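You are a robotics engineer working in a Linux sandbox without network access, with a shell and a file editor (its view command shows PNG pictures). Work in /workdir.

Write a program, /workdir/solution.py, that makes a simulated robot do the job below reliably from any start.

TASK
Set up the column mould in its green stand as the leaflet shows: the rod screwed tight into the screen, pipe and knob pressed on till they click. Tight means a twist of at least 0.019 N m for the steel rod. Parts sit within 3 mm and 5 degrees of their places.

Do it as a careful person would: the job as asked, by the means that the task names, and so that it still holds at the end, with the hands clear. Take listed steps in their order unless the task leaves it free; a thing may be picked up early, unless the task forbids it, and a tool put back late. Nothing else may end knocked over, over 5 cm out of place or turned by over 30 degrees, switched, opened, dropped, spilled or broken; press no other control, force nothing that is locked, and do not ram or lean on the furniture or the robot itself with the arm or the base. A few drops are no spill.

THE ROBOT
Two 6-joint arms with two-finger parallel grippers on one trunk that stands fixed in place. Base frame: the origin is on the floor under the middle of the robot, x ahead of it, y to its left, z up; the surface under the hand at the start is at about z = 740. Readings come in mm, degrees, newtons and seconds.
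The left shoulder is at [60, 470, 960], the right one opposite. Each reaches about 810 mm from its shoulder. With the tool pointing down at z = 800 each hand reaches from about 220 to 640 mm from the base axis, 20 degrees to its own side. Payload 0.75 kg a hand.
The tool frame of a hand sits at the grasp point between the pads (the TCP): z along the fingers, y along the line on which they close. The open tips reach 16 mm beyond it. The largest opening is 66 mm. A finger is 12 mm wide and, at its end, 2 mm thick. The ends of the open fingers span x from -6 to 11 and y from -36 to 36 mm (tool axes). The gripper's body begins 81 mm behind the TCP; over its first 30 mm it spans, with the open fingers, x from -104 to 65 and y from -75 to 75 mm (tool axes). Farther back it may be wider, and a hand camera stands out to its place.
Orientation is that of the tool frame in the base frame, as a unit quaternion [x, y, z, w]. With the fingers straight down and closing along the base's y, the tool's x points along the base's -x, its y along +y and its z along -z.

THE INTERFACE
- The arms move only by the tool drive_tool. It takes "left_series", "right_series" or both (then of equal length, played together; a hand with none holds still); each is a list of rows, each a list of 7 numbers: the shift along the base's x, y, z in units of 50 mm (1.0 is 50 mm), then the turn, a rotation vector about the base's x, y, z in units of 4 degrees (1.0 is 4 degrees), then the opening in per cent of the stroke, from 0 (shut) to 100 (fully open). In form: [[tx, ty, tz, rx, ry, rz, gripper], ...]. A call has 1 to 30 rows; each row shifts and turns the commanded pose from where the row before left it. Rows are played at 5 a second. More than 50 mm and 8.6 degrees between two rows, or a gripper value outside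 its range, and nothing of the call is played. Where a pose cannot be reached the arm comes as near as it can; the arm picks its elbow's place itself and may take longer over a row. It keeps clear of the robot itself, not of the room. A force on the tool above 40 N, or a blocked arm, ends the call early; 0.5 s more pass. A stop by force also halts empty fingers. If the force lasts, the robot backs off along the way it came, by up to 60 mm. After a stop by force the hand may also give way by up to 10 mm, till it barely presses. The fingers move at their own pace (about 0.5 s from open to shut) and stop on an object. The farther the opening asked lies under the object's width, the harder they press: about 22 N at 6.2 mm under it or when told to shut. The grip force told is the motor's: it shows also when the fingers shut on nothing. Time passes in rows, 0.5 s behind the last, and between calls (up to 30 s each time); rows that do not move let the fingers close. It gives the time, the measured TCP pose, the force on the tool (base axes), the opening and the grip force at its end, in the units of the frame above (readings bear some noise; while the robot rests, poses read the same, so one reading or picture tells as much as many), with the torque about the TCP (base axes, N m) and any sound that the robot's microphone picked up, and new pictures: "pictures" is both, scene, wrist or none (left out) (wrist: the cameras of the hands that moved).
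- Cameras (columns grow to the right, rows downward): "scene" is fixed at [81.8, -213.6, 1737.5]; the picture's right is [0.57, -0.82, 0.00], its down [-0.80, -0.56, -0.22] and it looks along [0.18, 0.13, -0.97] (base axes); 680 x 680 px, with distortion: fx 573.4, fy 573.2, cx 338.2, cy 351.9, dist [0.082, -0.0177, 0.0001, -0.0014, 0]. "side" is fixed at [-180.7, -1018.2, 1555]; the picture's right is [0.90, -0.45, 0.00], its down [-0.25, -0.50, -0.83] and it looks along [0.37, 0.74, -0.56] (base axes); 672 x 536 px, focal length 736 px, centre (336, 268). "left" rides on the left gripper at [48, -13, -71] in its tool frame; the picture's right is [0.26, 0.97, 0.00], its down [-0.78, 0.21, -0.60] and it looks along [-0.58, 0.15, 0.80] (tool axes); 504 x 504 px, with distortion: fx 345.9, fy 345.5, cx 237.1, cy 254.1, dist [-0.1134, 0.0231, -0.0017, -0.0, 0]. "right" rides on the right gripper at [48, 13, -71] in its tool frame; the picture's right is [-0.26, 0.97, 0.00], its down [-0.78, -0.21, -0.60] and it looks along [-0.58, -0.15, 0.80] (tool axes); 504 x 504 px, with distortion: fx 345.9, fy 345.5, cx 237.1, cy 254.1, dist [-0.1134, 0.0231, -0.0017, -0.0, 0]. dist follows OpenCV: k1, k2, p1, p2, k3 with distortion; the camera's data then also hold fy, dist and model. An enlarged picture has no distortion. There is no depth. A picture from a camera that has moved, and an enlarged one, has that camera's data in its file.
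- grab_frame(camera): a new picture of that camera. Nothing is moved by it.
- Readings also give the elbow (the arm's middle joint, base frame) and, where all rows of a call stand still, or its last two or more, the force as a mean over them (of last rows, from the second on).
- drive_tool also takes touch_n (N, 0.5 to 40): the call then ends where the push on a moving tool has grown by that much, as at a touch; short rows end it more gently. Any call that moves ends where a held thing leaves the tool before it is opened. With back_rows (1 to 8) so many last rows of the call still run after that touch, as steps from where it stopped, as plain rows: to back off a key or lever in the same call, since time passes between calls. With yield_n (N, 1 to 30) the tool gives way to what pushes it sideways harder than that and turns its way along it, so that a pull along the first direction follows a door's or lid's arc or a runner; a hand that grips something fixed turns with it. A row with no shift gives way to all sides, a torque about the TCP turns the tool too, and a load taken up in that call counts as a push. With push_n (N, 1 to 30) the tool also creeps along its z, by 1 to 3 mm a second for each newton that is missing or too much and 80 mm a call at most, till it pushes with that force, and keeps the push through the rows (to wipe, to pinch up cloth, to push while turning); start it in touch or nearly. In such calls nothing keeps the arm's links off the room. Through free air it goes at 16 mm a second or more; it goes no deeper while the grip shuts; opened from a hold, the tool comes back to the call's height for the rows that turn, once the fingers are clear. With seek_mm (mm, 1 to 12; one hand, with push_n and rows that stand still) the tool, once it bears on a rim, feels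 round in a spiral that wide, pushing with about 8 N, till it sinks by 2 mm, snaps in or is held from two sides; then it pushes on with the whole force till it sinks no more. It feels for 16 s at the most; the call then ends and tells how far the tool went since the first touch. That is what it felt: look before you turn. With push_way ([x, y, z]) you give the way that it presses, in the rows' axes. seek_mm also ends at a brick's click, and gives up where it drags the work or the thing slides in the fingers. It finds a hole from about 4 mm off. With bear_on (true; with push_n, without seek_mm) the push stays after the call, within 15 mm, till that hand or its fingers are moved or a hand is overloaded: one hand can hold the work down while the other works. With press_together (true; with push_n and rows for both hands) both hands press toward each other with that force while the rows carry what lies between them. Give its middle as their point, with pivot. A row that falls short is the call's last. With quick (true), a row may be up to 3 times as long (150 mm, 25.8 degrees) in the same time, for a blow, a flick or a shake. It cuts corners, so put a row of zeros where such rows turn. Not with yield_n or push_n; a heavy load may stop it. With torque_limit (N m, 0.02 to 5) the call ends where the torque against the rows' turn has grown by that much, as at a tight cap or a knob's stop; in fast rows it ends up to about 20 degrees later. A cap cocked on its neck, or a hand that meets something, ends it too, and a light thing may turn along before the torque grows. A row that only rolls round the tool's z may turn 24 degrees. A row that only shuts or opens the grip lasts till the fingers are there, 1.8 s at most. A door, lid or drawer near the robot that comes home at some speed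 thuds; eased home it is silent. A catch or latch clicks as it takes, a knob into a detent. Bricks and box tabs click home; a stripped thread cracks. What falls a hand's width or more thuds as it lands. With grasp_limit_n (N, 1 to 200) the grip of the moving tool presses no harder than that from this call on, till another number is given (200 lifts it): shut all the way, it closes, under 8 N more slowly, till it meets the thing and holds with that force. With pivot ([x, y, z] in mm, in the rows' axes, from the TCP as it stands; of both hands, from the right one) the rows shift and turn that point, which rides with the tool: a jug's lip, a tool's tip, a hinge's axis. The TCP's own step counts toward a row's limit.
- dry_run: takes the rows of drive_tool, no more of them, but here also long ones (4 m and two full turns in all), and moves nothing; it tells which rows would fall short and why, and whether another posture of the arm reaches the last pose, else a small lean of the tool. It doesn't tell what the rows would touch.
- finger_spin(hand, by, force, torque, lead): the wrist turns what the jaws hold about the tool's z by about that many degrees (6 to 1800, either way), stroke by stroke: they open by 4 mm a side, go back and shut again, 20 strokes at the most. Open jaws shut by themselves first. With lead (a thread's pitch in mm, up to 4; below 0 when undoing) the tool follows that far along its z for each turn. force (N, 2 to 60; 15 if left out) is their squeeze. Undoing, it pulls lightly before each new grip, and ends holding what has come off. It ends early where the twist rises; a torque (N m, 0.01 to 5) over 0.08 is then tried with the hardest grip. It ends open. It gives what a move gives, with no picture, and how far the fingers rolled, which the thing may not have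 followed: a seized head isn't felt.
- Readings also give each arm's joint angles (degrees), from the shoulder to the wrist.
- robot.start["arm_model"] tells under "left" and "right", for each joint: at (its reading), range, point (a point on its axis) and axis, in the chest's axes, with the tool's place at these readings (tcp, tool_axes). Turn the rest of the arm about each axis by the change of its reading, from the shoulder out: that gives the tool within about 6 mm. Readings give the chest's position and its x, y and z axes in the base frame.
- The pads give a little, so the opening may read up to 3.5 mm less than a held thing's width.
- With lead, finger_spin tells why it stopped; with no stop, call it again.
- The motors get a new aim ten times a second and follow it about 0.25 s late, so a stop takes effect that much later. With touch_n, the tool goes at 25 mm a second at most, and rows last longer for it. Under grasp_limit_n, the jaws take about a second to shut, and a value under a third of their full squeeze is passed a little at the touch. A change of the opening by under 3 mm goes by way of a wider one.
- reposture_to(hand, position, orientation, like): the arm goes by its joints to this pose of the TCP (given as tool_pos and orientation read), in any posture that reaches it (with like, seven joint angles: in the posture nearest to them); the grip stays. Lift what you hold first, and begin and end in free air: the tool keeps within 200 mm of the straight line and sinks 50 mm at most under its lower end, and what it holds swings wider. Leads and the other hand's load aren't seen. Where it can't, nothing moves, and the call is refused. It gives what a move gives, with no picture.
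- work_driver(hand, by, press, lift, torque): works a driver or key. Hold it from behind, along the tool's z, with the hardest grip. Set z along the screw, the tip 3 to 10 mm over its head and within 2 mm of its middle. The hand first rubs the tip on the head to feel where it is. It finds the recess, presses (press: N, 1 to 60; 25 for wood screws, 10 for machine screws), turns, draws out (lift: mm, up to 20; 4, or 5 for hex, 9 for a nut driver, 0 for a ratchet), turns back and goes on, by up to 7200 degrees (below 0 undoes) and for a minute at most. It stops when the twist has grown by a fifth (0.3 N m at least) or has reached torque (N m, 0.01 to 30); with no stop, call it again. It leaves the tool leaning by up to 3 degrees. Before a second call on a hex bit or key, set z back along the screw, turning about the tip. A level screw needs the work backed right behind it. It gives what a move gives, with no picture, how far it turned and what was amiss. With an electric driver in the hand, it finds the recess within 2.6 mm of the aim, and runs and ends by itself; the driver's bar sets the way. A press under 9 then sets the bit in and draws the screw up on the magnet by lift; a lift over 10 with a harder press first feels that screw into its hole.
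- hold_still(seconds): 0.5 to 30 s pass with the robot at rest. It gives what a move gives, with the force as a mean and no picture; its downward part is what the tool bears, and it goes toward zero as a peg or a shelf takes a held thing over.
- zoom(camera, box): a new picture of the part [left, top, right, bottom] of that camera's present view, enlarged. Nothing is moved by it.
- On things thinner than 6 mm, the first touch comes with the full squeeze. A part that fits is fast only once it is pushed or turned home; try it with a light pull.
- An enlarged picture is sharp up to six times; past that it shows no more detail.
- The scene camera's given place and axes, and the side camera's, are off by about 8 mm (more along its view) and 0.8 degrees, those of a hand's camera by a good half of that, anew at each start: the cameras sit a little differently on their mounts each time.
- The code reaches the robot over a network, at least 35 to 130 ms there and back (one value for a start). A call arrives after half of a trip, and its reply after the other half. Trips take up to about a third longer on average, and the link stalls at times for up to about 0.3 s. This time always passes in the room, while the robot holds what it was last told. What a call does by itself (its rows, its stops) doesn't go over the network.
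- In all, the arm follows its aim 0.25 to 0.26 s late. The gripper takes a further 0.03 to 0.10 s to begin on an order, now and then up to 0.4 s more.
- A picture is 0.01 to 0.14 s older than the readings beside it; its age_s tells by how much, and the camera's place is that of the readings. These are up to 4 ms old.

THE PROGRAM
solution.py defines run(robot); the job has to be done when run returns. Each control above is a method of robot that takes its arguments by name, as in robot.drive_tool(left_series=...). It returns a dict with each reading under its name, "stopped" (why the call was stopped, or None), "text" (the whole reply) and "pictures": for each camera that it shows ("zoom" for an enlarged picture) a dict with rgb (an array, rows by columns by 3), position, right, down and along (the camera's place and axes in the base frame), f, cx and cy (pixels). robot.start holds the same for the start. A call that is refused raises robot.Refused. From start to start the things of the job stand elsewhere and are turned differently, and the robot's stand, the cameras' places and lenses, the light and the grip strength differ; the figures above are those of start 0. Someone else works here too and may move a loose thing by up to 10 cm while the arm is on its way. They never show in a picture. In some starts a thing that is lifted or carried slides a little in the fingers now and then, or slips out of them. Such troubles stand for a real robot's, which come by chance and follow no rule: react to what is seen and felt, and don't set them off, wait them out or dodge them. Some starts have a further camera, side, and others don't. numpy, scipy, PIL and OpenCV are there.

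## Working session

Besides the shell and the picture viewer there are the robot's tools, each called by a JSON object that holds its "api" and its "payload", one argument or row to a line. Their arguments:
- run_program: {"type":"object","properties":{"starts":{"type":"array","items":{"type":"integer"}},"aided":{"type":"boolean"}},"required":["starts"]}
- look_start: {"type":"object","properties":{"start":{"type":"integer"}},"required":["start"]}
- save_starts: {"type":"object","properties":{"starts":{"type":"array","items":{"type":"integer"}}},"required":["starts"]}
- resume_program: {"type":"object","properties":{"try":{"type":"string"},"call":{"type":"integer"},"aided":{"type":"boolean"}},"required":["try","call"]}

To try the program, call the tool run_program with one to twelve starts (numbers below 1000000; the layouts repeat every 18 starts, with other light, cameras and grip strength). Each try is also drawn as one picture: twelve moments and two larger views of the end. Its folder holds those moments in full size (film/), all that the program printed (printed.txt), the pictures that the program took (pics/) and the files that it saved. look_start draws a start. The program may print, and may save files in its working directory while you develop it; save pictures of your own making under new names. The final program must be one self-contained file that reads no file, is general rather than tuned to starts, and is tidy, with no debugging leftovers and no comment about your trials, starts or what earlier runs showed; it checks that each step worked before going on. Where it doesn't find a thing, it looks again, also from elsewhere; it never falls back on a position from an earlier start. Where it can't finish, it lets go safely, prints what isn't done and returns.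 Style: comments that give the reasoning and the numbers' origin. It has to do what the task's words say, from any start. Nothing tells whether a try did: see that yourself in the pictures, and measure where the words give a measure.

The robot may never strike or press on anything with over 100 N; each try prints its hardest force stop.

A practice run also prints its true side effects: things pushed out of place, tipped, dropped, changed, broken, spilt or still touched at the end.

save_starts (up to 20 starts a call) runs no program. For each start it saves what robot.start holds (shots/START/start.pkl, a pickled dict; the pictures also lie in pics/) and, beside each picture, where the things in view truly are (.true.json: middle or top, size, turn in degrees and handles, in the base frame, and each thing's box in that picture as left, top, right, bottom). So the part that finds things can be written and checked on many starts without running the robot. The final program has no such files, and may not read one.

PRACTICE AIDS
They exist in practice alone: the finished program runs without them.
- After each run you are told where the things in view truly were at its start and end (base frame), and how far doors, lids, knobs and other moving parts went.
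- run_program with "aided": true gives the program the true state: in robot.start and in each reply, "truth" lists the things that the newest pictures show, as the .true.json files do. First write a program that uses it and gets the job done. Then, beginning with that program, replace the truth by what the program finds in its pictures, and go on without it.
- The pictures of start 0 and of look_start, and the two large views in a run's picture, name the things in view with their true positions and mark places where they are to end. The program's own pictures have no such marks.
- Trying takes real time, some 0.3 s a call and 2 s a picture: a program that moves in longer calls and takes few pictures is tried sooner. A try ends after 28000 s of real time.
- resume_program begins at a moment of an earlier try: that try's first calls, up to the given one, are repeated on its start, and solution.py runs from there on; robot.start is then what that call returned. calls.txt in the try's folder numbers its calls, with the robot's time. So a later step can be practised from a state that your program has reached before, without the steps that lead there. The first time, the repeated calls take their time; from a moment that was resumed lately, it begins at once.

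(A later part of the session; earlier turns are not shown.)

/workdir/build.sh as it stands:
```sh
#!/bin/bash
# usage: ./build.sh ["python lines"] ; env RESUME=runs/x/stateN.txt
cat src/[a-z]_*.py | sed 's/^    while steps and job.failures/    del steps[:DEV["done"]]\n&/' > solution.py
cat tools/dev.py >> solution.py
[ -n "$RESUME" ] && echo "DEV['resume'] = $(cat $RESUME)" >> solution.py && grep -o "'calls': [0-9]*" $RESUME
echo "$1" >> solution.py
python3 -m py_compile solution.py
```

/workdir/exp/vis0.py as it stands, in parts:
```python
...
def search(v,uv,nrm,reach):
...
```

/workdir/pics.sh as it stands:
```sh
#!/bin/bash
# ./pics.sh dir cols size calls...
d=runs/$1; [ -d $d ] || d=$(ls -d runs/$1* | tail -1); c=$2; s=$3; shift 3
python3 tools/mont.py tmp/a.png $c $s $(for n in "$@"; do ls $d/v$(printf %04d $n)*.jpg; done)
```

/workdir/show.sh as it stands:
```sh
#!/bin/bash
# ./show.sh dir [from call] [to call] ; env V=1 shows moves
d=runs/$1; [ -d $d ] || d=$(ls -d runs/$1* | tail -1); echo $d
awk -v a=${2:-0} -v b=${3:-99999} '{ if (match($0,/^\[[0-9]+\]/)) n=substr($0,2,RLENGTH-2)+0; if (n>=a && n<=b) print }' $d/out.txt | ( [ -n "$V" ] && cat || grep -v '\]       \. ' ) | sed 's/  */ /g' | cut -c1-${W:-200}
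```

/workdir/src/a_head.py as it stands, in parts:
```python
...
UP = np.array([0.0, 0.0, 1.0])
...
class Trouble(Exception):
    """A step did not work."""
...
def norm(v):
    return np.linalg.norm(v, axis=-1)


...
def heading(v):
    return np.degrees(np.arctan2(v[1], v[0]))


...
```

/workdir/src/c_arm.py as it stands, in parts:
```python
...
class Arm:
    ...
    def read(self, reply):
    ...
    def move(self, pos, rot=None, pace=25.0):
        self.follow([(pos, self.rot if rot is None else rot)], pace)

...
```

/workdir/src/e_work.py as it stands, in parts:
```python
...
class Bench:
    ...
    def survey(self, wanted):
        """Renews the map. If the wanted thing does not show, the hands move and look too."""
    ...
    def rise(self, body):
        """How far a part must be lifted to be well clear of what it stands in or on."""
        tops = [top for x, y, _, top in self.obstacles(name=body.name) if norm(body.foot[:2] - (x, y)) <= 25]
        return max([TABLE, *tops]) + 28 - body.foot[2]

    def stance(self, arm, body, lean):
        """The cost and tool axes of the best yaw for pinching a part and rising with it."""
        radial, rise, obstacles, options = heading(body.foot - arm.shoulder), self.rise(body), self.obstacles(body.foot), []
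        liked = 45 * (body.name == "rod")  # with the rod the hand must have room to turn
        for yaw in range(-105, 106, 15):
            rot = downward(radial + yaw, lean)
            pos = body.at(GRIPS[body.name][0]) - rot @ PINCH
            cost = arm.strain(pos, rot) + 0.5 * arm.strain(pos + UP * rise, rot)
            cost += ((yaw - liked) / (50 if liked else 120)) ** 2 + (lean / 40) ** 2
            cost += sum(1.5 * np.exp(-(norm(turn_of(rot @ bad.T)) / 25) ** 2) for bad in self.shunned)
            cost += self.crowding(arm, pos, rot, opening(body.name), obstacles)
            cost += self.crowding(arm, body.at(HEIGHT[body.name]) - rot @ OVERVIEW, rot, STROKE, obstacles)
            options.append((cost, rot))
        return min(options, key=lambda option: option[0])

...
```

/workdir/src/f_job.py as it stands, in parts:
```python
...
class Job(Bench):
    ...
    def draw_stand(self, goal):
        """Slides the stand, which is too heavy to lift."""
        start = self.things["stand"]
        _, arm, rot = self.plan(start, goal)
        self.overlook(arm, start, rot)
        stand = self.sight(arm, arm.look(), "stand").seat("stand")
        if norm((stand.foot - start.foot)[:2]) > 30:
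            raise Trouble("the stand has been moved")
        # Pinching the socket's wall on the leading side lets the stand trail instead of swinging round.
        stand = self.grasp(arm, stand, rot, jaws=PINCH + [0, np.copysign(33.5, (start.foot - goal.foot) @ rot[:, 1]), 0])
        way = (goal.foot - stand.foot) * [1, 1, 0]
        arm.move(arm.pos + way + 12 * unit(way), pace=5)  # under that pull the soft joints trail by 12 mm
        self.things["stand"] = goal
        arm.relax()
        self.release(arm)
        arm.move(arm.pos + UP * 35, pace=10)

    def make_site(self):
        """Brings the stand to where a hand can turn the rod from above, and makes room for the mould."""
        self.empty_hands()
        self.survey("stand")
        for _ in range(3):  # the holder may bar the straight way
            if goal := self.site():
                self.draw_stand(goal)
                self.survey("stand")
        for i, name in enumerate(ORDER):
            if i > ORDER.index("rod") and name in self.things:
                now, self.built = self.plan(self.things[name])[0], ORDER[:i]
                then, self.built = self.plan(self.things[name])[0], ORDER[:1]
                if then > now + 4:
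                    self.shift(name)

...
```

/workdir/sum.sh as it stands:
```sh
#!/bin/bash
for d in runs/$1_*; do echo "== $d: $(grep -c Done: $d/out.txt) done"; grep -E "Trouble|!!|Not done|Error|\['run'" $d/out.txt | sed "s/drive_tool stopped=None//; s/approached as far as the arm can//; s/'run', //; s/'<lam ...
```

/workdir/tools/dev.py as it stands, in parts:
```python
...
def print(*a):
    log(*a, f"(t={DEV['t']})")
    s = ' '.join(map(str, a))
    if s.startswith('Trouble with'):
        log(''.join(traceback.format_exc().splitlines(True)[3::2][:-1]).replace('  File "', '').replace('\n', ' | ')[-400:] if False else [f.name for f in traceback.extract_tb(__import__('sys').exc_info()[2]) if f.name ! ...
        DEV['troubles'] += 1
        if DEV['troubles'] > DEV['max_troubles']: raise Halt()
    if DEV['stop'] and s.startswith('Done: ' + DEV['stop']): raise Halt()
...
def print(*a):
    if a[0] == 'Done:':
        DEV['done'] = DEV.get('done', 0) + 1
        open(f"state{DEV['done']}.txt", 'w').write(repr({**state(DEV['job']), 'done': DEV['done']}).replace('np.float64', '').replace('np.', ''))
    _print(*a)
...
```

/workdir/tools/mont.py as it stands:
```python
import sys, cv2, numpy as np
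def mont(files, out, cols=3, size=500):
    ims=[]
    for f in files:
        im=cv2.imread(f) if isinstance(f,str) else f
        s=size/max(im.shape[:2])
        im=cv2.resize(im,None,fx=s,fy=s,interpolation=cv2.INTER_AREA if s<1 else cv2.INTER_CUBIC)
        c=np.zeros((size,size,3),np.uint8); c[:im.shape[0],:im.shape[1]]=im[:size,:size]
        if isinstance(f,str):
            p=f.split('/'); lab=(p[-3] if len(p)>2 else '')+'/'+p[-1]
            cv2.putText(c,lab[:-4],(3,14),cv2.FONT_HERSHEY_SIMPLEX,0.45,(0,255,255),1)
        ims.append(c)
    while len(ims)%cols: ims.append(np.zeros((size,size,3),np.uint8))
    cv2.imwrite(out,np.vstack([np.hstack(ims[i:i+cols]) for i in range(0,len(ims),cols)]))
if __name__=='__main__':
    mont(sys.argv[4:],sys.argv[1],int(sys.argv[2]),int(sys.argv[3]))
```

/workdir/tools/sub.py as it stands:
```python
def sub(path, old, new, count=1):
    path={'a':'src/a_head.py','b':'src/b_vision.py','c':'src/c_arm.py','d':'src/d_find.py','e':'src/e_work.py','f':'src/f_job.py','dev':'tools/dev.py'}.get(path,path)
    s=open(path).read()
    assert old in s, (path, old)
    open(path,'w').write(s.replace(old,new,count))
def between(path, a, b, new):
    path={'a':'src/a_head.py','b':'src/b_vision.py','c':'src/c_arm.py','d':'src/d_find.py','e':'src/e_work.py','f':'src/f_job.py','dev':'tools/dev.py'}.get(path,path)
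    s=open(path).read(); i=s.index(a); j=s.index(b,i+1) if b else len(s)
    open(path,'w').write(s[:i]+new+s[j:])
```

```bash
cd /workdir && cat > /tmp/p.py <<'EOF'
exec(open('tools/sub.py').read())
sub('f', """        arm.move(arm.pos + UP * 35, pace=10)

""", """        arm.move(arm.pos + UP * 35, pace=10)
        self.survey("stand")
        if norm(self.things["stand"].foot - goal.foot) > 35:
            raise Trouble("the stand did not come all the way")

""")
sub('f', """                self.draw_stand(goal)
                self.survey("stand")
""", """                self.draw_stand(goal)
""")
sub('e', """        radial, rise, obstacles, options = heading(body.foot - arm.shoulder), self.rise(body), self.obstacles(body.foot), []
""", """        radial, rise, options = heading(body.foot - arm.shoulder), self.rise(body), []
        obstacles = self.obstacles(body.foot, body.name)
""")
EOF
python3 /tmp/p.py; ./build.sh "DEV['max_troubles']=8"
```

```text
(no output)
```

{"api": "run_program", "payload": {
  "starts": [3,0,8,11,14,15,17,20,22,25,31,34],
  "aided": true
}}

```text
start 3: the program ran to its end; ended at 929 s after 719 calls; force stops 0; side effects: none; picture: runs/045_start3/film.png
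truly, at the start (base frame, mm): iron stand middle [419.0, 3.0, 752.0], turned -86.0 degrees; end cup middle [277.0, 58.0, 753.0], turned -159.0 degrees; flower screen middle [443.0, -141.0, 751.0], turned -19.0 degrees; rod guide middle [392.0, -310.0, 750.0], turned 89.0 degrees; pouring collar middle [303.0, 180.0, 760.0], turned -100.0 degrees; steel rod middle [539.0, -170.0, 843.0], turned -100.0 degrees; mould pipe middle [436.0, 149.0, 795.0], turned -25.0 degrees; pull knob middle [258.0, -81.0, 751.0], turned 78.0 degrees; rod holder middle [539.0, -170.0, 764.0], turned -100.0 degrees
truly, at the end (base frame, mm): iron stand middle [343.0, -59.0, 752.0], turned -82.0 degrees; end cup middle [342.0, -59.0, 767.0], turned 127.0 degrees; rod guide middle [342.0, -59.0, 869.0], turned 121.0 degrees; pouring collar middle [342.0, -59.0, 891.0], turned -46.0 degrees; steel rod middle [343.0, -60.0, 863.0], turned 56.0 degrees; mould pipe middle [342.0, -59.0, 813.0], turned 1.0 degrees; pull knob middle [343.0, -60.0, 949.0], turned 87.0 degrees
done 14 troubles 1 calls 719 t 928.9 cpu 117

start 0: the program ran to its end; ended at 854 s after 684 calls; force stops 0; side effects: none; picture: runs/045_start0/film.png
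truly, at the start (base frame, mm): iron stand middle [402.0, -37.0, 752.0], turned 5.0 degrees; end cup middle [474.0, 163.0, 753.0], turned 149.0 degrees; flower screen middle [324.0, -408.0, 751.0], turned -115.0 degrees; rod guide middle [285.0, -298.0, 750.0], turned -140.0 degrees; pouring collar middle [241.0, 115.0, 760.0], turned -49.0 degrees; steel rod middle [398.0, -278.0, 843.0], turned -90.0 degrees; mould pipe middle [253.0, -13.0, 795.0], turned -131.0 degrees; pull knob middle [402.0, -410.0, 751.0], turned -21.0 degrees; rod holder middle [398.0, -278.0, 764.0], turned -90.0 degrees; column mould leaflet middle [644.0, -205.0, 873.0], turned -100.0 degrees
truly, at the end (base frame, mm): iron stand middle [280.0, -60.0, 752.0], turned 6.0 degrees; end cup middle [280.0, -59.0, 767.0], turned 128.0 degrees; flower screen middle [280.0, -59.0, 769.0], turned -12.0 degrees; rod guide middle [280.0, -59.0, 869.0], turned -115.0 degrees; pouring collar middle [279.0, -58.0, 891.0], turned 20.0 degrees; steel rod middle [280.0, -59.0, 863.0], turned 140.0 degrees; mould pipe middle [280.0, -59.0, 813.0], turned -160.0 degrees; pull knob middle [280.0, -59.0, 949.0], turned 17.0 degrees; rod holder middle [398.0, -279.0, 764.0], turned -90.0 degrees
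done 14 troubles 0 calls 684 t 854.3 cpu 96

start 8: the program ran to its end; ended at 800 s after 652 calls; force stops 0; side effects: none; picture: runs/045_start8/film.png
truly, at the start (base frame, mm): iron stand middle [288.0, -54.0, 752.0], turned 114.0 degrees; end cup middle [440.0, 46.0, 753.0], turned -88.0 degrees; flower screen middle [365.0, 135.0, 751.0], turned -171.0 degrees; rod guide middle [388.0, -366.0, 750.0], turned 148.0 degrees; pouring collar middle [343.0, 249.0, 760.0], turned -16.0 degrees; steel rod middle [404.0, -213.0, 843.0], turned -100.0 degrees; mould pipe middle [435.0, -104.0, 795.0], turned 56.0 degrees; pull knob middle [309.0, -215.0, 751.0], turned 167.0 degrees; rod holder middle [404.0, -213.0, 764.0], turned -100.0 degrees; column mould leaflet middle [614.0, -38.0, 873.0], turned -88.0 degrees
truly, at the end (base frame, mm): iron stand middle [288.0, -53.0, 752.0], turned 114.0 degrees; end cup middle [287.0, -53.0, 767.0], turned -117.0 degrees; flower screen middle [287.0, -53.0, 769.0], turned 134.0 degrees; rod guide middle [287.0, -53.0, 869.0], turned -165.0 degrees; pouring collar middle [286.0, -52.0, 891.0], turned 15.0 degrees; steel rod middle [287.0, -52.0, 863.0], turned 66.0 degrees; mould pipe middle [287.0, -53.0, 813.0], turned 68.0 degrees; pull knob middle [287.0, -52.0, 949.0], turned -132.0 degrees; rod holder middle [403.0, -214.0, 764.0], turned -100.0 degrees
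done 14 troubles 1 calls 652 t 800.1 cpu 98

start 11: the program ran to its end; ended at 838 s after 683 calls; force stops 0; side effects: none; picture: runs/045_start11/film.png
truly, at the start (base frame, mm): iron stand middle [327.0, 44.0, 752.0], turned 102.0 degrees; end cup middle [314.0, -121.0, 753.0], turned -103.0 degrees; flower screen middle [256.0, -340.0, 751.0], turned -76.0 degrees; rod guide middle [423.0, -90.0, 750.0], turned -93.0 degrees; pouring collar middle [342.0, 225.0, 760.0], turned 122.0 degrees; steel rod middle [452.0, -242.0, 843.0], turned -119.0 degrees; mould pipe middle [482.0, 135.0, 795.0], turned -173.0 degrees; pull knob middle [258.0, -211.0, 751.0], turned -130.0 degrees; rod holder middle [452.0, -242.0, 764.0], turned -119.0 degrees; column mould leaflet middle [704.0, -91.0, 873.0], turned -72.0 degrees
truly, at the end (base frame, mm): iron stand middle [311.0, -50.0, 752.0], turned 110.0 degrees; end cup middle [311.0, -50.0, 767.0], turned -105.0 degrees; flower screen middle [311.0, -51.0, 769.0], turned -12.0 degrees; rod guide middle [312.0, -50.0, 869.0], turned 10.0 degrees; pouring collar middle [312.0, -49.0, 891.0], turned 158.0 degrees; steel rod middle [311.0, -51.0, 863.0], turned 109.0 degrees; mould pipe middle [311.0, -50.0, 813.0], turned 170.0 degrees; pull knob middle [311.0, -51.0, 949.0], turned 174.0 degrees; rod holder middle [452.0, -242.0, 764.0], turned -119.0 degrees
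done 14 troubles 0 calls 683 t 837.8 cpu 103

start 14: the program ran to its end; ended at 873 s after 663 calls; force stops 0; side effects: none; picture: runs/045_start14/film.png
truly, at the start (base frame, mm): iron stand middle [497.0, -52.0, 752.0], turned -98.0 degrees; end cup middle [297.0, -164.0, 753.0], turned -8.0 degrees; flower screen middle [308.0, -366.0, 751.0], turned -96.0 degrees; rod guide middle [363.0, -243.0, 750.0], turned 92.0 degrees; pouring collar middle [316.0, 258.0, 760.0], turned 44.0 degrees; steel rod middle [472.0, -240.0, 843.0], turned -58.0 degrees; mould pipe middle [387.0, 107.0, 795.0], turned 112.0 degrees; pull knob middle [241.0, -239.0, 751.0], turned -174.0 degrees; rod holder middle [472.0, -240.0, 764.0], turned -58.0 degrees; column mould leaflet middle [757.0, -98.0, 873.0], turned -94.0 degrees
truly, at the end (base frame, mm): iron stand middle [309.0, -44.0, 752.0], turned -90.0 degrees; end cup middle [309.0, -43.0, 767.0], turned -24.0 degrees; flower screen middle [309.0, -44.0, 769.0], turned 77.0 degrees; rod guide middle [309.0, -43.0, 869.0], turned 130.0 degrees; pouring collar middle [309.0, -43.0, 891.0], turned 77.0 degrees; steel rod middle [309.0, -44.0, 863.0], turned -107.0 degrees; mould pipe middle [309.0, -43.0, 813.0], turned 74.0 degrees; pull knob middle [309.0, -44.0, 949.0], turned 104.0 degrees; rod holder middle [472.0, -240.0, 764.0], turned -58.0 degrees
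done 14 troubles 0 calls 663 t 872.7 cpu 89

start 15: the program ran to its end; ended at 991 s after 772 calls; force stops 0; side effects: none; picture: runs/045_start15/film.png
truly, at the start (base frame, mm): iron stand middle [364.0, -25.0, 752.0], turned -90.0 degrees; end cup middle [326.0, 93.0, 753.0], turned 173.0 degrees; flower screen middle [326.0, -186.0, 751.0], turned 174.0 degrees; rod guide middle [331.0, -308.0, 750.0], turned 101.0 degrees; pouring collar middle [440.0, 206.0, 760.0], turned 81.0 degrees; steel rod middle [418.0, -165.0, 843.0], turned -90.0 degrees; mould pipe middle [273.0, 345.0, 795.0], turned -169.0 degrees; pull knob middle [509.0, -87.0, 751.0], turned -145.0 degrees; rod holder middle [418.0, -165.0, 764.0], turned -90.0 degrees; column mould leaflet middle [691.0, 96.0, 873.0], turned -81.0 degrees
truly, at the end (base frame, mm): iron stand middle [280.0, -44.0, 752.0], turned -80.0 degrees; end cup middle [280.0, -44.0, 767.0], turned 176.0 degrees; flower screen middle [281.0, -44.0, 769.0], turned 169.0 degrees; rod guide middle [280.0, -44.0, 869.0], turned 130.0 degrees; pouring collar middle [279.0, -45.0, 891.0], turned 95.0 degrees; steel rod middle [281.0, -44.0, 863.0], turned 11.0 degrees; mould pipe middle [280.0, -44.0, 813.0], turned -155.0 degrees; pull knob middle [281.0, -44.0, 949.0], turned -108.0 degrees; rod holder middle [417.0, -166.0, 764.0], turned -90.0 degrees
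done 14 troubles 1 calls 772 t 990.8 cpu 143

start 17: the program ran to its end; ended at 968 s after 752 calls; force stops 0; side effects: none; picture: runs/045_start17/film.png
truly, at the start (base frame, mm): iron stand middle [315.0, 84.0, 752.0], turned 169.0 degrees; end cup middle [476.0, 124.0, 753.0], turned -93.0 degrees; flower screen middle [422.0, -293.0, 751.0], turned 38.0 degrees; rod guide middle [376.0, -117.0, 750.0], turned -28.0 degrees; pouring collar middle [510.0, -56.0, 760.0], turned 146.0 degrees; steel rod middle [537.0, -230.0, 843.0], turned -64.0 degrees; mould pipe middle [397.0, 277.0, 795.0], turned 142.0 degrees; pull knob middle [254.0, -93.0, 751.0], turned -148.0 degrees; rod holder middle [537.0, -230.0, 764.0], turned -64.0 degrees
truly, at the end (base frame, mm): iron stand middle [307.0, -14.0, 752.0], turned -180.0 degrees; end cup middle [307.0, -15.0, 767.0], turned -82.0 degrees; flower screen middle [308.0, -16.0, 769.0], turned 134.0 degrees; rod guide middle [308.0, -16.0, 869.0], turned -60.0 degrees; pouring collar middle [307.0, -16.0, 891.0], turned 165.0 degrees; steel rod middle [308.0, -16.0, 863.0], turned 176.0 degrees; mould pipe middle [307.0, -15.0, 813.0], turned -159.0 degrees; pull knob middle [308.0, -16.0, 949.0], turned 104.0 degrees; rod holder middle [535.0, -231.0, 764.0], turned -64.0 degrees
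done 14 troubles 1 calls 752 t 967.6 cpu 129

start 20: the program ran to its end; ended at 944 s after 740 calls; force stops 0; side effects: none; picture: runs/045_start20/film.png
truly, at the start (base frame, mm): iron stand middle [520.0, -86.0, 752.0], turned 2.0 degrees; end cup middle [648.0, 33.0, 753.0], turned 3.0 degrees; flower screen middle [565.0, -432.0, 751.0], turned 160.0 degrees; rod guide middle [388.0, -149.0, 750.0], turned -177.0 degrees; pouring collar middle [462.0, 194.0, 760.0], turned -71.0 degrees; steel rod middle [499.0, -249.0, 843.0], turned -92.0 degrees; mould pipe middle [558.0, 43.0, 795.0], turned -173.0 degrees; pull knob middle [365.0, -328.0, 751.0], turned 117.0 degrees; rod holder middle [499.0, -249.0, 764.0], turned -92.0 degrees
truly, at the end (base frame, mm): iron stand middle [398.0, -88.0, 752.0], turned 2.0 degrees; end cup middle [398.0, -88.0, 767.0], turned 17.0 degrees; flower screen middle [399.0, -88.0, 769.0], turned 14.0 degrees; rod guide middle [398.0, -88.0, 869.0], turned -156.0 degrees; pouring collar middle [397.0, -87.0, 891.0], turned -34.0 degrees; steel rod middle [399.0, -88.0, 863.0], turned -115.0 degrees; mould pipe middle [398.0, -88.0, 813.0], turned -120.0 degrees; pull knob middle [399.0, -88.0, 949.0], turned 169.0 degrees; rod holder middle [497.0, -249.0, 764.0], turned -92.0 degrees
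done 14 troubles 0 calls 740 t 944.3 cpu 124

start 22: the program ran to its end; ended at 907 s after 684 calls; force stops 0; side effects: none; picture: runs/045_start22/film.png
truly, at the start (base frame, mm): iron stand middle [535.0, 41.0, 752.0], turned 89.0 degrees; end cup middle [368.0, 162.0, 753.0], turned 18.0 degrees; flower screen middle [299.0, -231.0, 751.0], turned -180.0 degrees; rod guide middle [450.0, -97.0, 750.0], turned 51.0 degrees; pouring collar middle [576.0, 176.0, 760.0], turned -44.0 degrees; steel rod middle [561.0, -142.0, 843.0], turned -98.0 degrees; mould pipe middle [478.0, 202.0, 795.0], turned 149.0 degrees; pull knob middle [336.0, 41.0, 751.0], turned -154.0 degrees; rod holder middle [561.0, -142.0, 764.0], turned -98.0 degrees
truly, at the end (base frame, mm): iron stand middle [367.0, -75.0, 752.0], turned 86.0 degrees; end cup middle [368.0, -75.0, 767.0], turned -71.0 degrees; flower screen middle [367.0, -75.0, 769.0], turned 114.0 degrees; rod guide middle [367.0, -74.0, 869.0], turned 118.0 degrees; pouring collar middle [368.0, -75.0, 891.0], turned -45.0 degrees; steel rod middle [367.0, -75.0, 863.0], turned 38.0 degrees; mould pipe middle [368.0, -75.0, 813.0], turned 85.0 degrees; pull knob middle [367.0, -75.0, 949.0], turned -97.0 degrees
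done 14 troubles 0 calls 684 t 907.0 cpu 115

start 25: the program ran to its end; ended at 903 s after 714 calls; force stops 0; side effects: none; picture: runs/045_start25/film.png
truly, at the start (base frame, mm): iron stand middle [427.0, 49.0, 752.0], turned -88.0 degrees; end cup middle [262.0, -113.0, 753.0], turned -35.0 degrees; flower screen middle [265.0, -227.0, 751.0], turned -101.0 degrees; rod guide middle [405.0, -303.0, 750.0], turned 107.0 degrees; pouring collar middle [585.0, 140.0, 760.0], turned -109.0 degrees; steel rod middle [421.0, -99.0, 843.0], turned -72.0 degrees; mould pipe middle [570.0, 242.0, 795.0], turned 97.0 degrees; pull knob middle [529.0, -185.0, 751.0], turned 37.0 degrees; rod holder middle [421.0, -100.0, 764.0], turned -72.0 degrees
truly, at the end (base frame, mm): iron stand middle [305.0, -6.0, 752.0], turned -94.0 degrees; end cup middle [304.0, -6.0, 767.0], turned 33.0 degrees; flower screen middle [305.0, -7.0, 769.0], turned 61.0 degrees; rod guide middle [304.0, -7.0, 869.0], turned 109.0 degrees; pouring collar middle [303.0, -6.0, 891.0], turned -140.0 degrees; steel rod middle [305.0, -7.0, 863.0], turned -71.0 degrees; mould pipe middle [304.0, -6.0, 813.0], turned 61.0 degrees; pull knob middle [305.0, -7.0, 949.0], turned 43.0 degrees
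done 14 troubles 1 calls 714 t 903.3 cpu 110

start 31: the program ran to its end; ended at 808 s after 663 calls; force stops 0; side effects: none; picture: runs/045_start31/film.png
truly, at the start (base frame, mm): iron stand middle [425.0, -70.0, 752.0], turned -81.0 degrees; end cup middle [326.0, 74.0, 753.0], turned -83.0 degrees; flower screen middle [561.0, 85.0, 751.0], turned 18.0 degrees; rod guide middle [405.0, -279.0, 750.0], turned 175.0 degrees; pouring collar middle [279.0, 187.0, 760.0], turned -23.0 degrees; steel rod middle [518.0, -253.0, 843.0], turned -73.0 degrees; mould pipe middle [408.0, 95.0, 795.0], turned 177.0 degrees; pull knob middle [458.0, -387.0, 751.0], turned 83.0 degrees; rod holder middle [518.0, -253.0, 764.0], turned -73.0 degrees; column mould leaflet middle [726.0, 14.0, 873.0], turned -91.0 degrees
truly, at the end (base frame, mm): iron stand middle [298.0, -50.0, 752.0], turned -81.0 degrees; end cup middle [299.0, -50.0, 767.0], turned -123.0 degrees; flower screen middle [299.0, -50.0, 769.0], turned 93.0 degrees; rod guide middle [299.0, -50.0, 869.0], turned -155.0 degrees; pouring collar middle [298.0, -49.0, 891.0], turned 25.0 degrees; steel rod middle [299.0, -50.0, 863.0], turned 163.0 degrees; mould pipe middle [299.0, -50.0, 813.0], turned 178.0 degrees; pull knob middle [299.0, -50.0, 949.0], turned 131.0 degrees; rod holder middle [517.0, -253.0, 764.0], turned -73.0 degrees
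done 14 troubles 1 calls 663 t 808.1 cpu 94

start 34: the program ran to its end; ended at 813 s after 665 calls; force stops 0; side effects: none; picture: runs/045_start34/film.png
truly, at the start (base frame, mm): iron stand middle [359.0, -23.0, 752.0], turned -81.0 degrees; end cup middle [270.0, 114.0, 753.0], turned 130.0 degrees; flower screen middle [391.0, 122.0, 751.0], turned -98.0 degrees; rod guide middle [395.0, -340.0, 750.0], turned 106.0 degrees; pouring collar middle [352.0, 241.0, 760.0], turned 177.0 degrees; steel rod middle [410.0, -169.0, 843.0], turned -85.0 degrees; mould pipe middle [471.0, 111.0, 795.0], turned -31.0 degrees; pull knob middle [484.0, -38.0, 751.0], turned -9.0 degrees; rod holder middle [410.0, -169.0, 764.0], turned -85.0 degrees; column mould leaflet middle [699.0, -103.0, 873.0], turned -94.0 degrees
truly, at the end (base frame, mm): iron stand middle [275.0, -61.0, 752.0], turned -79.0 degrees; end cup middle [275.0, -61.0, 767.0], turned 124.0 degrees; flower screen middle [276.0, -62.0, 769.0], turned -106.0 degrees; rod guide middle [275.0, -61.0, 869.0], turned 147.0 degrees; pouring collar middle [274.0, -61.0, 891.0], turned -149.0 degrees; steel rod middle [275.0, -62.0, 863.0], turned 76.0 degrees; mould pipe middle [275.0, -61.0, 813.0], turned -53.0 degrees; pull knob middle [275.0, -62.0, 949.0], turned 8.0 degrees; rod holder middle [410.0, -169.0, 764.0], turned -85.0 degrees
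done 14 troubles 0 calls 665 t 812.8 cpu 97
```

```bash
cd /workdir && ./sum.sh 045
```

```text
== runs/045_start0: 14 done
[508] !! ['heard: snap']
[676] !! ['heard: snap']
== runs/045_start11: 14 done
[499] !! ['heard: snap']
[675] !! ['heard: snap']
== runs/045_start14: 14 done
[484] !! ['heard: snap']
[655] !! ['heard: snap']
== runs/045_start15: 14 done
[119] Trouble with the cup in the stand: the cup is not seen where it should be (t=182.9)
[119] ['put_in', 'lay_in', 'bring', 'fetch', 'pick', 'grasp', 'measure']
[578] !! ['heard: snap']
[761] !! ['heard: snap']
== runs/045_start17: 14 done
[63] Trouble with bringing the stand within reach: the stand is not seen where it should be (t=98.3)
[63] ['make_site', 'draw_stand', 'grasp', 'measure']
[571] !! ['heard: snap']
[744] !! ['heard: snap']
== runs/045_start20: 14 done
[557] !! ['heard: snap']
[732] !! ['heard: snap']
== runs/045_start22: 14 done
[495] !! ['heard: snap']
[675] !! ['heard: snap']
== runs/045_start25: 14 done
[513] !! ['heard: snap']
[658] Trouble with the knob on the rod: the knob is not seen where it should be (t=836.9)
[658] ['put_in', 'lay_in', 'bring', 'fetch', 'pick', 'grasp', 'measure']
[706] !! ['heard: snap']
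== runs/045_start3: 14 done
[501] Trouble with the pipe in the cup: the pipe is not seen where it should be (t=665.9)
[501] ['put_in', 'ease_screen', 'regrip', 'measure']
[545] !! ['heard: snap']
[711] !! ['heard: snap']
== runs/045_start31: 14 done
[109] Trouble with the screen in the cup: the screen is not seen where it should be (t=147.2)
[109] ['put_in', 'lay_in', 'bring', 'fetch', 'pick', 'grasp', 'measure']
[487] !! ['heard: snap']
[655] !! ['heard: snap']
== runs/045_start34: 14 done
[477] !! ['heard: snap']
[657] !! ['heard: snap']
== runs/045_start8: 14 done
[359] Trouble with the pipe in the cup: the pipe is not seen near its place (t=465.0)
[359] ['put_in', 'lay_in', 'bring', 'fetch', 'pick', 'sight']
[460] !! ['heard: snap']
[644] !! ['heard: snap']
```

```bash
cd /workdir && W=190 ./show.sh 045_start15 117 119 | grep fit; W=190 ./show.sh 045_start17 60 63| grep fit; W=190 ./show.sh 045_start25 655 658| grep fit; W=190 ./show.sh 045_start31 106 109| grep fit; W=220 ./show.sh 045_start8 352 368| grep -E "fit|plan"; W=230 ./show.sh 045_start3 470 550; cat > exp/tight.py <<'EOF'
import re,sys,glob,numpy as np
for d in sorted(glob.glob(f'runs/{sys.argv[1]}_*')):
    out=[];last=None
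    for l in open(d+'/out.txt'):
        m=re.search(r'screw twist (\S+).*push (\S+) \|(.*)',l)
        if m:
            r=re.search(r'rod \[.*?\] z(\S+) t\d+ y([-\d.]+)',m[3]); s=re.search(r'screen \[.*?\] z(\S+) t\d+ y([-\d.]+)',m[3])
            out.append(f"{float(m[1])*1000:.0f}"+(f"({(float(r[2])-float(s[2]))%360:.0f})" if r and s else ''))
    import pickle
    ends=[]
    for f in sorted(glob.glob(d+'/s*.pkl'))[-5:]:
        T=pickle.load(open(f,'rb'))['T']
        if 'rod' in T and 'screen' in T: ends.append(round((T['rod']['yaw']-T['screen']['yaw'])%360))
    print(d[5:],' '.join(out),'| later',ends)
EOF
python3 exp/tight.py 045; python3 exp/tight.py 044
```

```text
[117] fit cup [325.3 89.4 741.6] tilt [-0.3 0.5] q 0.85 n 187 moved [-0.6 0.6 0.1] | cup [326.0, 93.0] z740.0 t0 y173.0
[119] fit cup [317.3 84.8 745.4] tilt [0.2 0.5] q 0.05 n 165 moved [-7.6 -5.5 4.2] | cup [364.0, 49.0] z740.0 t0 y163.0
[60] fit mould to stand [313.9 81.6 739.6] tilt [-0.2 0.4] q 0.97 n 178 moved [ 0.7 1.5 -0.4] | stand [315.0, 84.0] z740.0 t0 y169.0
[61] fit mould to stand [313.7 81.9 739.6] tilt [-0. 0.4] q 0.96 n 186 moved [-0.2 0.3 -0. ] | stand [315.0, 84.0] z740.0 t0 y169.0
[63] fit stand [310.6 78.7 736.8] tilt [0.2 0.3] q 0.04 n 133 moved [-3. -4. -2.5] | stand [370.0, 166.0] z740.0 t0 y167.0
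[655] fit knob [ 535.3 -194. 738.4] tilt [-1.5 -1. ] q 0.98 n 58 moved [ 6.5 -0. -1.6] | knob [529.0, -185.0] z740.0 t0 y37.0
[656] fit knob [ 533.7 -194.1 739.9] tilt [-1.7 -1.6] q 0.99 n 156 moved [-1.7 -0. 1.5] | knob [529.0, -185.0] z740.0 t0 y37.0
[658] fit knob [ 530.7 -196.7 738.5] tilt [-0. 0.] q 0.00 n 150 moved [0. 0. 0.] | knob [535.0, -255.0] z740.0 t0 y51.0
[106] fit screen [562.5 83.8 740.1] tilt [ 4.1 -2.6] q 0.93 n 60 moved [ 4.2 -8.6 0.1] | screen [561.0, 85.0] z740.0 t0 y18.0
[107] fit screen [561.1 85.9 740.7] tilt [2.6 0.3] q 0.87 n 109 moved [-1.5 2.1 0.6] | screen [561.0, 85.0] z740.0 t0 y18.0
[109] fit screen [564.9 86.3 741.5] tilt [ 0. -0.] q 0.00 n 108 moved [0. 0. 0.] | screen [534.0, 174.0] z740.0 t0 y33.0
[354] plan pipe [ 443.2 -108. ]->[ 443.2 -108. ] right cost 0.4 lean 15 yaw 0
[354] plan pipe [ 443.2 -108. ]->[289.2 -56. ] right cost 1.2 lean 30 yaw 0
[354] plan pipe [ 443.2 -108. ]->[ 443.2 -108. ] right cost 0.4 lean 15 yaw 0
[359] fit pipe [ 543. -199.8 742.5] tilt [-0.6 0.4] q 0.41 n 79 moved [ 21.1 -13.7 2.5] | pipe [435.0, -104.0] z740.0 t0 y56.0
[359] fit pipe [ 495.4 -131.3 734.2] tilt [-0. 1.4] q 0.36 n 140 moved [-21.7 10.8 -5.8] | pipe [435.0, -104.0] z740.0 t0 y56.0
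[359] fit pipe [516.4 -2.8 733. ] tilt [1.9 0.1] q 0.40 n 105 moved [ 9.2 -20.8 -7. ] | pipe [435.0, -104.0] z740.0 t0 y56.0
[359] fit pipe [433. -22.6 730.1] tilt [0.1 0.3] q 0.31 n 92 moved [-26.1 3.4 -9.9] | pipe [435.0, -104.0] z740.0 t0 y56.0
[364] plan pipe [ 443.1 -108. ]->[ 443.1 -108. ] right cost 1.0 lean 20 yaw 45
[364] plan pipe [ 443.1 -108. ]->[289.2 -56. ] right cost 1.5 lean 30 yaw 45
[364] plan pipe [ 443.1 -108. ]->[ 443.1 -108. ] right cost 1.0 lean 20 yaw 45
runs/045_start3
[477] feed pipe to 20: 24.0 n 9 miss [ 0.7 -1.4] push 1.1 | pipe [344.0, -61.0] z761.0 t2 y-3.0
[487] feed pipe to -20: -1.3 n 10 miss [ 0.2 -0.4] push 9.6 | pipe [344.0, -60.0] z761.0 t1 y-3.0
[489] grip left 66 -> 66.0
[491] fit rod [333.7 -79.2 801.9] tilt [-0.2 2.4] q 0.75 n 200 moved [-0.6 -4.9 0.2] | rod [342.0, -64.0] z775.0 t0 y56.0
[494] grip left 0 -> 7.1
[496] stir | rod [341.0, -59.0] z782.0 t0 y56.0; screen [341.0, -59.0] z765.0 t0 y-18.0; pipe [342.0, -59.0] z759.0 t0 y-1.0; cup [342.0, -59.0] z754.0 t0 y126.0
[499] feed mould to rod to 27: 34.8 n 3 miss [ 2.2 -5.3] push 1.3 | 
[500] grip left 66 -> 65.6
[501] fit pipe [334.3 -75.1 784. ] tilt [-0.2 2.6] q 0.41 n 196 moved [-0.1 0.1 -0.8] | pipe [342.0, -60.0] z759.0 t0 y0.0
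[501] Trouble with the pipe in the cup: the pipe is not seen where it should be (t=665.9)
[501] ['run', '<lambda>', 'put_in', 'ease_screen', 'regrip', 'measure']
[511] survey stand bias [ -3.6 -14.2] {'holder': [529, -182], 'stand': [-11, -12], 'guide': [-8, -11], 'collar': [-12, -12], 'knob': [-8, -12]}
[515] fit mould to rod [341. -65. 732.6] tilt [0.8 1.1] q 0.92 n 93 moved [ 8.6 5.6 -7.4] | stand [343.0, -59.0] z740.0 t0 y-82.0
[516] fit mould to rod [340.8 -64.9 732.2] tilt [0.8 1. ] q 0.94 n 115 moved [-0.1 0.1 -0.4] | stand [343.0, -59.0] z740.0 t0 y-82.0
[516] skew right [ 0.8 0.1 -0. ]
[517] fit pipe [343.3 -61.6 755.7] tilt [0.1 0.4] q 1.00 n 235 moved [-0.7 -0.8 1.4] | pipe [342.0, -60.0] z759.0 t0 y0.0
[517] takes pipe True off [-0.7 -0.8] h 19.4<20.5 tilt 0.4
[517] Done: the pipe in the cup (t=692.0)
[521] survey stand bias [ -3.6 -14.2] {'holder': [529, -182], 'stand': [-11, -12], 'guide': [-8, -11], 'collar': [-12, -12], 'knob': [-8, -12]}
[525] fit mould to pipe [347. -57.1 744.4] tilt [-0.3 -0.4] q 0.98 n 168 moved [14.7 14.3 4.4] | stand [343.0, -59.0] z740.0 t0 y-82.0
[526] fit mould to pipe [346.9 -57.2 744.4] tilt [-0.3 -0.4] q 0.99 n 257 moved [-0.1 -0.1 -0.1] | stand [343.0, -59.0] z740.0 t0 y-82.0
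[526] skew right [ 0.4 0.4 -0. ]
[527] fit pipe [346. -58.5 760.1] tilt [-0.2 -0.2] q 1.00 n 239 moved [ 0.5 0.5 -0.2] | pipe [342.0, -60.0] z759.0 t0 y0.0
[532] fit pipe [341.9 -54.3 759.3] tilt [-0.2 -0.5] q 0.99 n 235 moved [-3.6 4.7 -1. ] | pipe [342.0, -60.0] z759.0 t0 y0.0
[542] feed pipe to 95: 95.1 n 9 miss [-0.7 0.1] push -0.3 | pipe [342.0, -60.0] z759.0 t0 y0.0
[543] grip right 0 -> 50.6
[545] !! drive_tool stopped=None ['heard: snap']
[545] feed pipe to -20: -1.0 n 2 miss [0.3 0.2] push 4.6 | pipe [342.0, -59.0] z758.0 t0 y1.0
[546] grip right 66 -> 66.1
[547] Done: the pipe clicked home (t=732.3)
045_start0 0(253) 26(302) 0(348) 5(39) 17(85) 34(152) 51(152) 62(152) | later [252, 152, 152, 152, 152]
045_start11 10(220) 54(275) 41(330) 29(28) 60(85) 34(141) 67(122) 74(122) | later [220, 122, 121, 121, 121]
045_start14 50(278) 31(336) 25(33) 20(89) 9(144) 21(203) 51(176) 51(176) | later [278, 176, 176, 176, 176]
045_start15 30(304) 16(347) 25(37) 20(82) 41(132) 33(202) 81(201) 81(201) | later [202, 202, 201, 201, 201]
045_start17 53(146) 46(196) 11(240) 20(291) 34(335) 44(42) 92(42) 89(42) | later [146, 41, 41, 41, 41]
045_start20 57(333) 41(27) 28(81) 51(138) 39(194) 29(251) 73(232) 64(231) | later [333, 231, 232, 231, 231]
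045_start22 30(26) 68(76) 45(120) 45(168) 56(213) 65(284) 107(284) 87(283) | later [26, 283, 284, 284, 284]
045_start25 70(330) 61(27) 44(80) 65(138) 65(193) 84(251) 89(227) 91(227) | later [227, 227, 228, 228, 228]
045_start3 57(172) 36(223) 30(273) 10(323) 13(15) 16(73) 85(74) 83(74) | later [73, 73, 73, 73, 74]
045_start31 73(169) 108(208) 89(257) 60(298) 90(349) 69(70) 100(71) 116(70) | later [165, 70, 71, 70, 70]
045_start34 20(283) 17(332) 35(19) 18(69) 16(113) 51(182) 82(182) 92(182) | later [283, 181, 182, 182, 182]
045_start8 0(37) 29(85) 25(136) 28(180) 13(229) 34(292) 48(292) 51(292) | later [292, 292, 292, 292, 292]
044_start1 30(95) 13(189) 29(247) 8(296) 10(347) 24(40) 49(356) 56(355) | later [96, 355, 355, 355, 355]
044_start10 23(52) 22(106) 39(154) 41(204) 30(258) 24(312) 70(311) 74(311) | later [52, 311, 312, 311, 311]
044_start12 37(338) 24(15) 19(64) 24(110) 28(162) 13(236) 79(236) 68(236) | later [334, 235, 236, 236, 236]
044_start3 63(141) 18(192) 24(242) 15(293) 15(346) 15(40) 70(40) 89(40) | later []
044_start5 77(142) 60(196) 59(257) 29(307) 51(355) 74(48) 79(39) 96(39) | later [141, 39, 39, 39, 39]
044_start6 57(36) 40(88) 29(136) 11(187) 36(244) 44(293) 74(293) 70(293) | later [36, 293, 293, 293, 293]
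044_start7 50(328) 61(38) 39(88) 53(139) 39(187) 50(237) 101(227) 98(227) | later [328, 227, 227, 227, 227]
044_start9 47(317) 45(9) 34(62) 34(120) 56(176) 38(228) 87(216) 64(215) | later [314, 216, 215, 215, 215]
```

```bash
cd /workdir && V=1 W=200 ./show.sh 045_start3 418 503 | grep -v '\. [nb] '; ./pics.sh 045_start3 3 450 491 501; grep -l crack runs/*/out.txt runs/*/printed.txt runs/*/calls.txt
```

```text
runs/045_start3
[420] feed pipe to 95: 94.3 n 8 miss [0.5 0.4] push -0.6 | pipe [436.0, 149.0] z740.0 t0 y-25.0
[421] grip left 0 -> 50.9
[422] . move left [430.2 152.9 863.4] err [-2.6 0.8 -3.6] 0.7 F [ 2.3 -1.9 -7.4]
[423] fit pipe [431.9 148.2 760.3] tilt [-1. 0.5] q 0.75 n 218 moved [2.6 0.5 1.4] | pipe [435.0, 150.0] z742.0 t1 y-28.0
[423] fit pipe [424.6 162.7 754.6] tilt [ 3.8 -8.9] q 0.52 n 194 moved [-3.7 -4.6 -6.2] | pipe [435.0, 150.0] z742.0 t1 y-28.0
[423] fit pipe [429.3 132.7 767. ] tilt [ 0.8 11.4] q 0.50 n 187 moved [-0.9 4.4 5.8] | pipe [435.0, 150.0] z742.0 t1 y-28.0
[423] load pipe pinch [-0.1 0.1 0. ] h 92.4 axis [-35.3 -1.1] w 49.9
[424] . move left [ 433.2 145.8 1101. ] err [ 3. -7.1 -2.4] 0.9 F [-6.3 3.7 -9.7]
[425] . move left [ 316.7 73.9 1097.8] err [-0.5 2.3 -5.6] 0.9 F [-7.1 11.1 -7.5]
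[426] . move left [ 331.2 -71. 1099.3] err [-0.8 -4.1 -4.1] 0.5 F [ -9.6 22.5 -12.7]
[427] . move left [ 333.2 -68.9 1075.7] err [ 1.2 -2. -5.4] 0.9 F [ 11.9 -23.9 8. ]
[428] fit pipe [332.3 -72.6 969.3] tilt [1.5 0. ] q 0.71 n 221 moved [-1.3 -0.9 -3.2] | pipe [340.0, -61.0] z943.0 t3 y-4.0
[428] fit pipe [327.1 -53.5 979.7] tilt [ 5.4 -13.8] q 0.55 n 141 moved [2.2 1. 4.9] | pipe [340.0, -61.0] z943.0 t3 y-4.0
[428] fit pipe [336.5 -86.3 977.1] tilt [-1.4 9.8] q 0.49 n 192 moved [-6. 2.5 2.7] | pipe [340.0, -61.0] z943.0 t3 y-4.0
[428] load pipe pinch [ 0.1 0. -0.1] h 95.6 axis [-35.3 -0.1] w 49.9
[429] . move right [ 283.4 -377. 1016.4] err [ 2.5 -2.2 1.6] 0.2 F [10. 2.2 5.5]
[430] . move right [ 221.3 -234.8 979.2] err [-1.8 -3.2 -0.1] 0.5 F [ 1.1 -0.4 6.9]
[431] . move right [ 221.9 -231.1 976. ] err [-1.2 0.5 -3.3] 0.4 F [-0.4 -2.5 3.2]
[432] fit mould to rod [341.4 -56.5 740.1] tilt [ 0.9 -0.5] q 0.97 n 104 moved [ 8. 13.9 0.1] | stand [343.0, -59.0] z740.0 t0 y-82.0
[433] fit mould to rod [341.7 -56.2 740. ] tilt [ 0.8 -0.7] q 0.98 n 137 moved [ 0.2 0.3 -0.1] | stand [343.0, -59.0] z740.0 t0 y-82.0
[433] skew right [-0. 0.8 -0. ]
[434] fit pipe [340.6 -57.4 946.6] tilt [ 2.6 -1.4] q 0.97 n 118 moved [ -3.3 3.8 -22.4] | pipe [340.0, -60.0] z945.0 t3 y-4.0
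[434] fit mould to rod [344.9 -59. 739.7] tilt [0. 0.] q 0.97 n 112 moved [-0.1 0.1 0.1] | stand [343.0, -59.0] z740.0 t0 y-82.0
[434] watch off (array([-4.4, 1.5, -0.1]), np.float64(206.88361815471384)) moved [ 7.3 -9. 22.7] | pipe [340.0, -60.0] z945.0 t3 y-4.0; cup [342.0, -59.0] z754.0 t0 y127.0; screen [340.0, -63.0] z758.
[435] . move left [ 335.7 -67.8 1097.2] err [ 3.4 -0.7 -7.5] 0.8 F [-1.2 4.2 -9.9]
[436] . move left [ 332.1 -69.6 1088.9] err [-0.4 -2.3 -5.8] 0.6 F [ 12.6 -24.6 8.4]
[445] feed pipe to 60: 60.5 n 9 miss [0.2 1.7] push -0.6 | pipe [348.0, -62.0] z798.0 t2 y-4.0
[448] feed pipe to 48: 47.9 n 3 miss [-2.2 -1.2] push 0.1 | pipe [346.0, -65.0] z785.0 t2 y-3.0
[449] fit pipe [337.7 -79.4 810.2] tilt [-1.9 2.9] q 0.79 n 221 moved [ 0.1 -0. -0.4] | pipe [346.0, -65.0] z785.0 t2 y-3.0
[449] load pipe pinch [ 0.1 0. -0. ] h 96.0 axis [-35.2 -0.1] w 49.9
[450] fit mould to rod [345.2 -59.1 741.4] tilt [0.1 0.1] q 0.96 n 99 moved [ 0.2 -0. 1.4] | stand [343.0, -59.0] z740.0 t0 y-82.0
[451] fit mould to rod [345.3 -58.8 741.1] tilt [-0. -0.1] q 0.98 n 130 moved [ 0.1 0.2 -0.2] | stand [343.0, -59.0] z740.0 t0 y-82.0
[451] skew right [-0.1 0.8 -0. ]
[452] fit pipe [349.8 -64.7 786.2] tilt [-1.6 0.1] q 0.88 n 226 moved [ 7.7 -5.5 -2.2] | pipe [346.0, -64.0] z784.0 t2 y-4.0
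[452] fit mould to rod [345.3 -59.1 740.7] tilt [-0. -0.] q 0.97 n 144 moved [ 0.1 0.1 -0.1] | stand [343.0, -59.0] z740.0 t0 y-82.0
[452] watch off (array([ 4.6, -5.6, 0.3]), np.float64(45.46300338055044)) moved [-7.4 3.4 1.8] | pipe [346.0, -64.0] z784.0 t2 y-4.0; cup [342.0, -59.0] z754.0 t0 y127.0; screen [340.0, -63.0] z758.0 
[452] takes pipe False off [ 4.6 -5.6] h 45.5<inf tilt 1.6
[453] . move left [330.8 -65.1 928.2] err [ 0.1 -0.6 -3.7] 0.2 F [ 4.5 -9.6 -4.9]
[454] . move left [331.6 -65. 927.9] err [ 0.9 -0. 6. ] 0.2 F [ 2.1 -2.7 5.3]
[457] feed pipe to 48: 47.6 n 3 miss [-0.6 0. ] push -0.3 | pipe [341.0, -59.0] z788.0 t0 y-3.0
[458] fit pipe [332.4 -73.6 813.8] tilt [-0.4 3. ] q 0.78 n 218 moved [-0.1 0.2 1.7] | pipe [341.0, -59.0] z788.0 t0 y-3.0
[458] load pipe pinch [ 0.1 0. -0.1] h 94.3 axis [-35.4 -0.1] w 49.9
[459] fit mould to rod [345.2 -59.2 741.3] tilt [0. 0.] q 0.96 n 98 moved [ 0.1 -0. 1.3] | stand [343.0, -59.0] z740.0 t0 y-82.0
[460] fit mould to rod [345.3 -59. 741.1] tilt [-0. -0.] q 0.98 n 132 moved [ 0.1 0.1 -0.1] | stand [343.0, -59.0] z740.0 t0 y-82.0
[460] skew right [-0.1 0.9 -0. ]
[461] fit pipe [343.4 -59. 788. ] tilt [-0.1 0.2] q 0.89 n 223 moved [-0.9 -2.2 -2.2] | pipe [341.0, -59.0] z787.0 t0 y-3.0
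[461] fit mould to rod [345.3 -59.2 740.9] tilt [-0. -0.] q 0.98 n 145 moved [ 0.1 0. -0.1] | stand [343.0, -59.0] z740.0 t0 y-82.0
[461] watch off (array([-1.8, 0.2, -0. ]), np.float64(47.07862567050279)) moved [1.2 0. 2.3] | pipe [341.0, -59.0] z787.0 t0 y-3.0; cup [342.0, -59.0] z754.0 t0 y127.0; screen [340.0, -63.0] z758.0 t0
[461] takes pipe True off [-1.8 0.2] h 47.1<inf tilt 0.2
[467] feed pipe to 34: 33.6 n 6 miss [0.1 0.1] push -0.3 | pipe [343.0, -60.0] z774.0 t1 y-3.0
[468] fit pipe [334.2 -73.8 802.9] tilt [0.3 1.8] q 0.80 n 198 moved [-0.2 0.5 2.6] | pipe [343.0, -60.0] z774.0 t1 y-3.0
[468] load pipe pinch [ 0.1 0. -0.1] h 91.7 axis [-35.7 -0.1] w 49.9
[468] takes pipe True off [-0.1 0.5] h 36.2<36.5 tilt 1.1
[477] feed pipe to 20: 24.0 n 9 miss [ 0.7 -1.4] push 1.1 | pipe [344.0, -61.0] z761.0 t2 y-3.0
[487] feed pipe to -20: -1.3 n 10 miss [ 0.2 -0.4] push 9.6 | pipe [344.0, -60.0] z761.0 t1 y-3.0
[488] . move left [332.2 -65.1 891.8] err [-0.1 1.5 0.3] 0.4 F [ 2.8 -6.1 2.8]
[489] grip left 66 -> 66.0
[490] . move left [331.7 -62.1 938.5] err [-0.1 1.7 -8.6] 0.8 F [-0.8 2.2 -9.2]
[491] fit rod [333.7 -79.2 801.9] tilt [-0.2 2.4] q 0.75 n 200 moved [-0.6 -4.9 0.2] | rod [342.0, -64.0] z775.0 t0 y56.0
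[492] . move left [330.9 -68.1 927.5] err [-0.7 2.1 -5.9] 0.8 F [-7. 16.6 -1.3]
[494] grip left 0 -> 7.1
[496] . move left [331.3 -66.1 933.6] err [-1.1 0.3 -1.7] 0.4 F [-8.7 17.1 -2. ]
[496] stir | rod [341.0, -59.0] z782.0 t0 y56.0; screen [341.0, -59.0] z765.0 t0 y-18.0; pipe [342.0, -59.0] z759.0 t0 y-1.0; cup [342.0, -59.0] z754.0 t0 y126.0
[499] feed mould to rod to 27: 34.8 n 3 miss [ 2.2 -5.3] push 1.3 | 
[500] grip left 66 -> 65.6
[501] fit pipe [334.3 -75.1 784. ] tilt [-0.2 2.6] q 0.41 n 196 moved [-0.1 0.1 -0.8] | pipe [342.0, -60.0] z759.0 t0 y0.0
[501] Trouble with the pipe in the cup: the pipe is not seen where it should be (t=665.9)
[501] ['run', '<lambda>', 'put_in', 'ease_screen', 'regrip', 'measure']
[502] . move left [335.7 -66.9 999.6] err [ 1.4 1.4 -7.4] 0.6 F [-1.9 1.1 -8.4]
[503] . move left [ 335.2 -42.2 1001.1] err [ 0.3 -3.6 -0.6] 0.3 F [ 8.5 -17.6 0.7]
```

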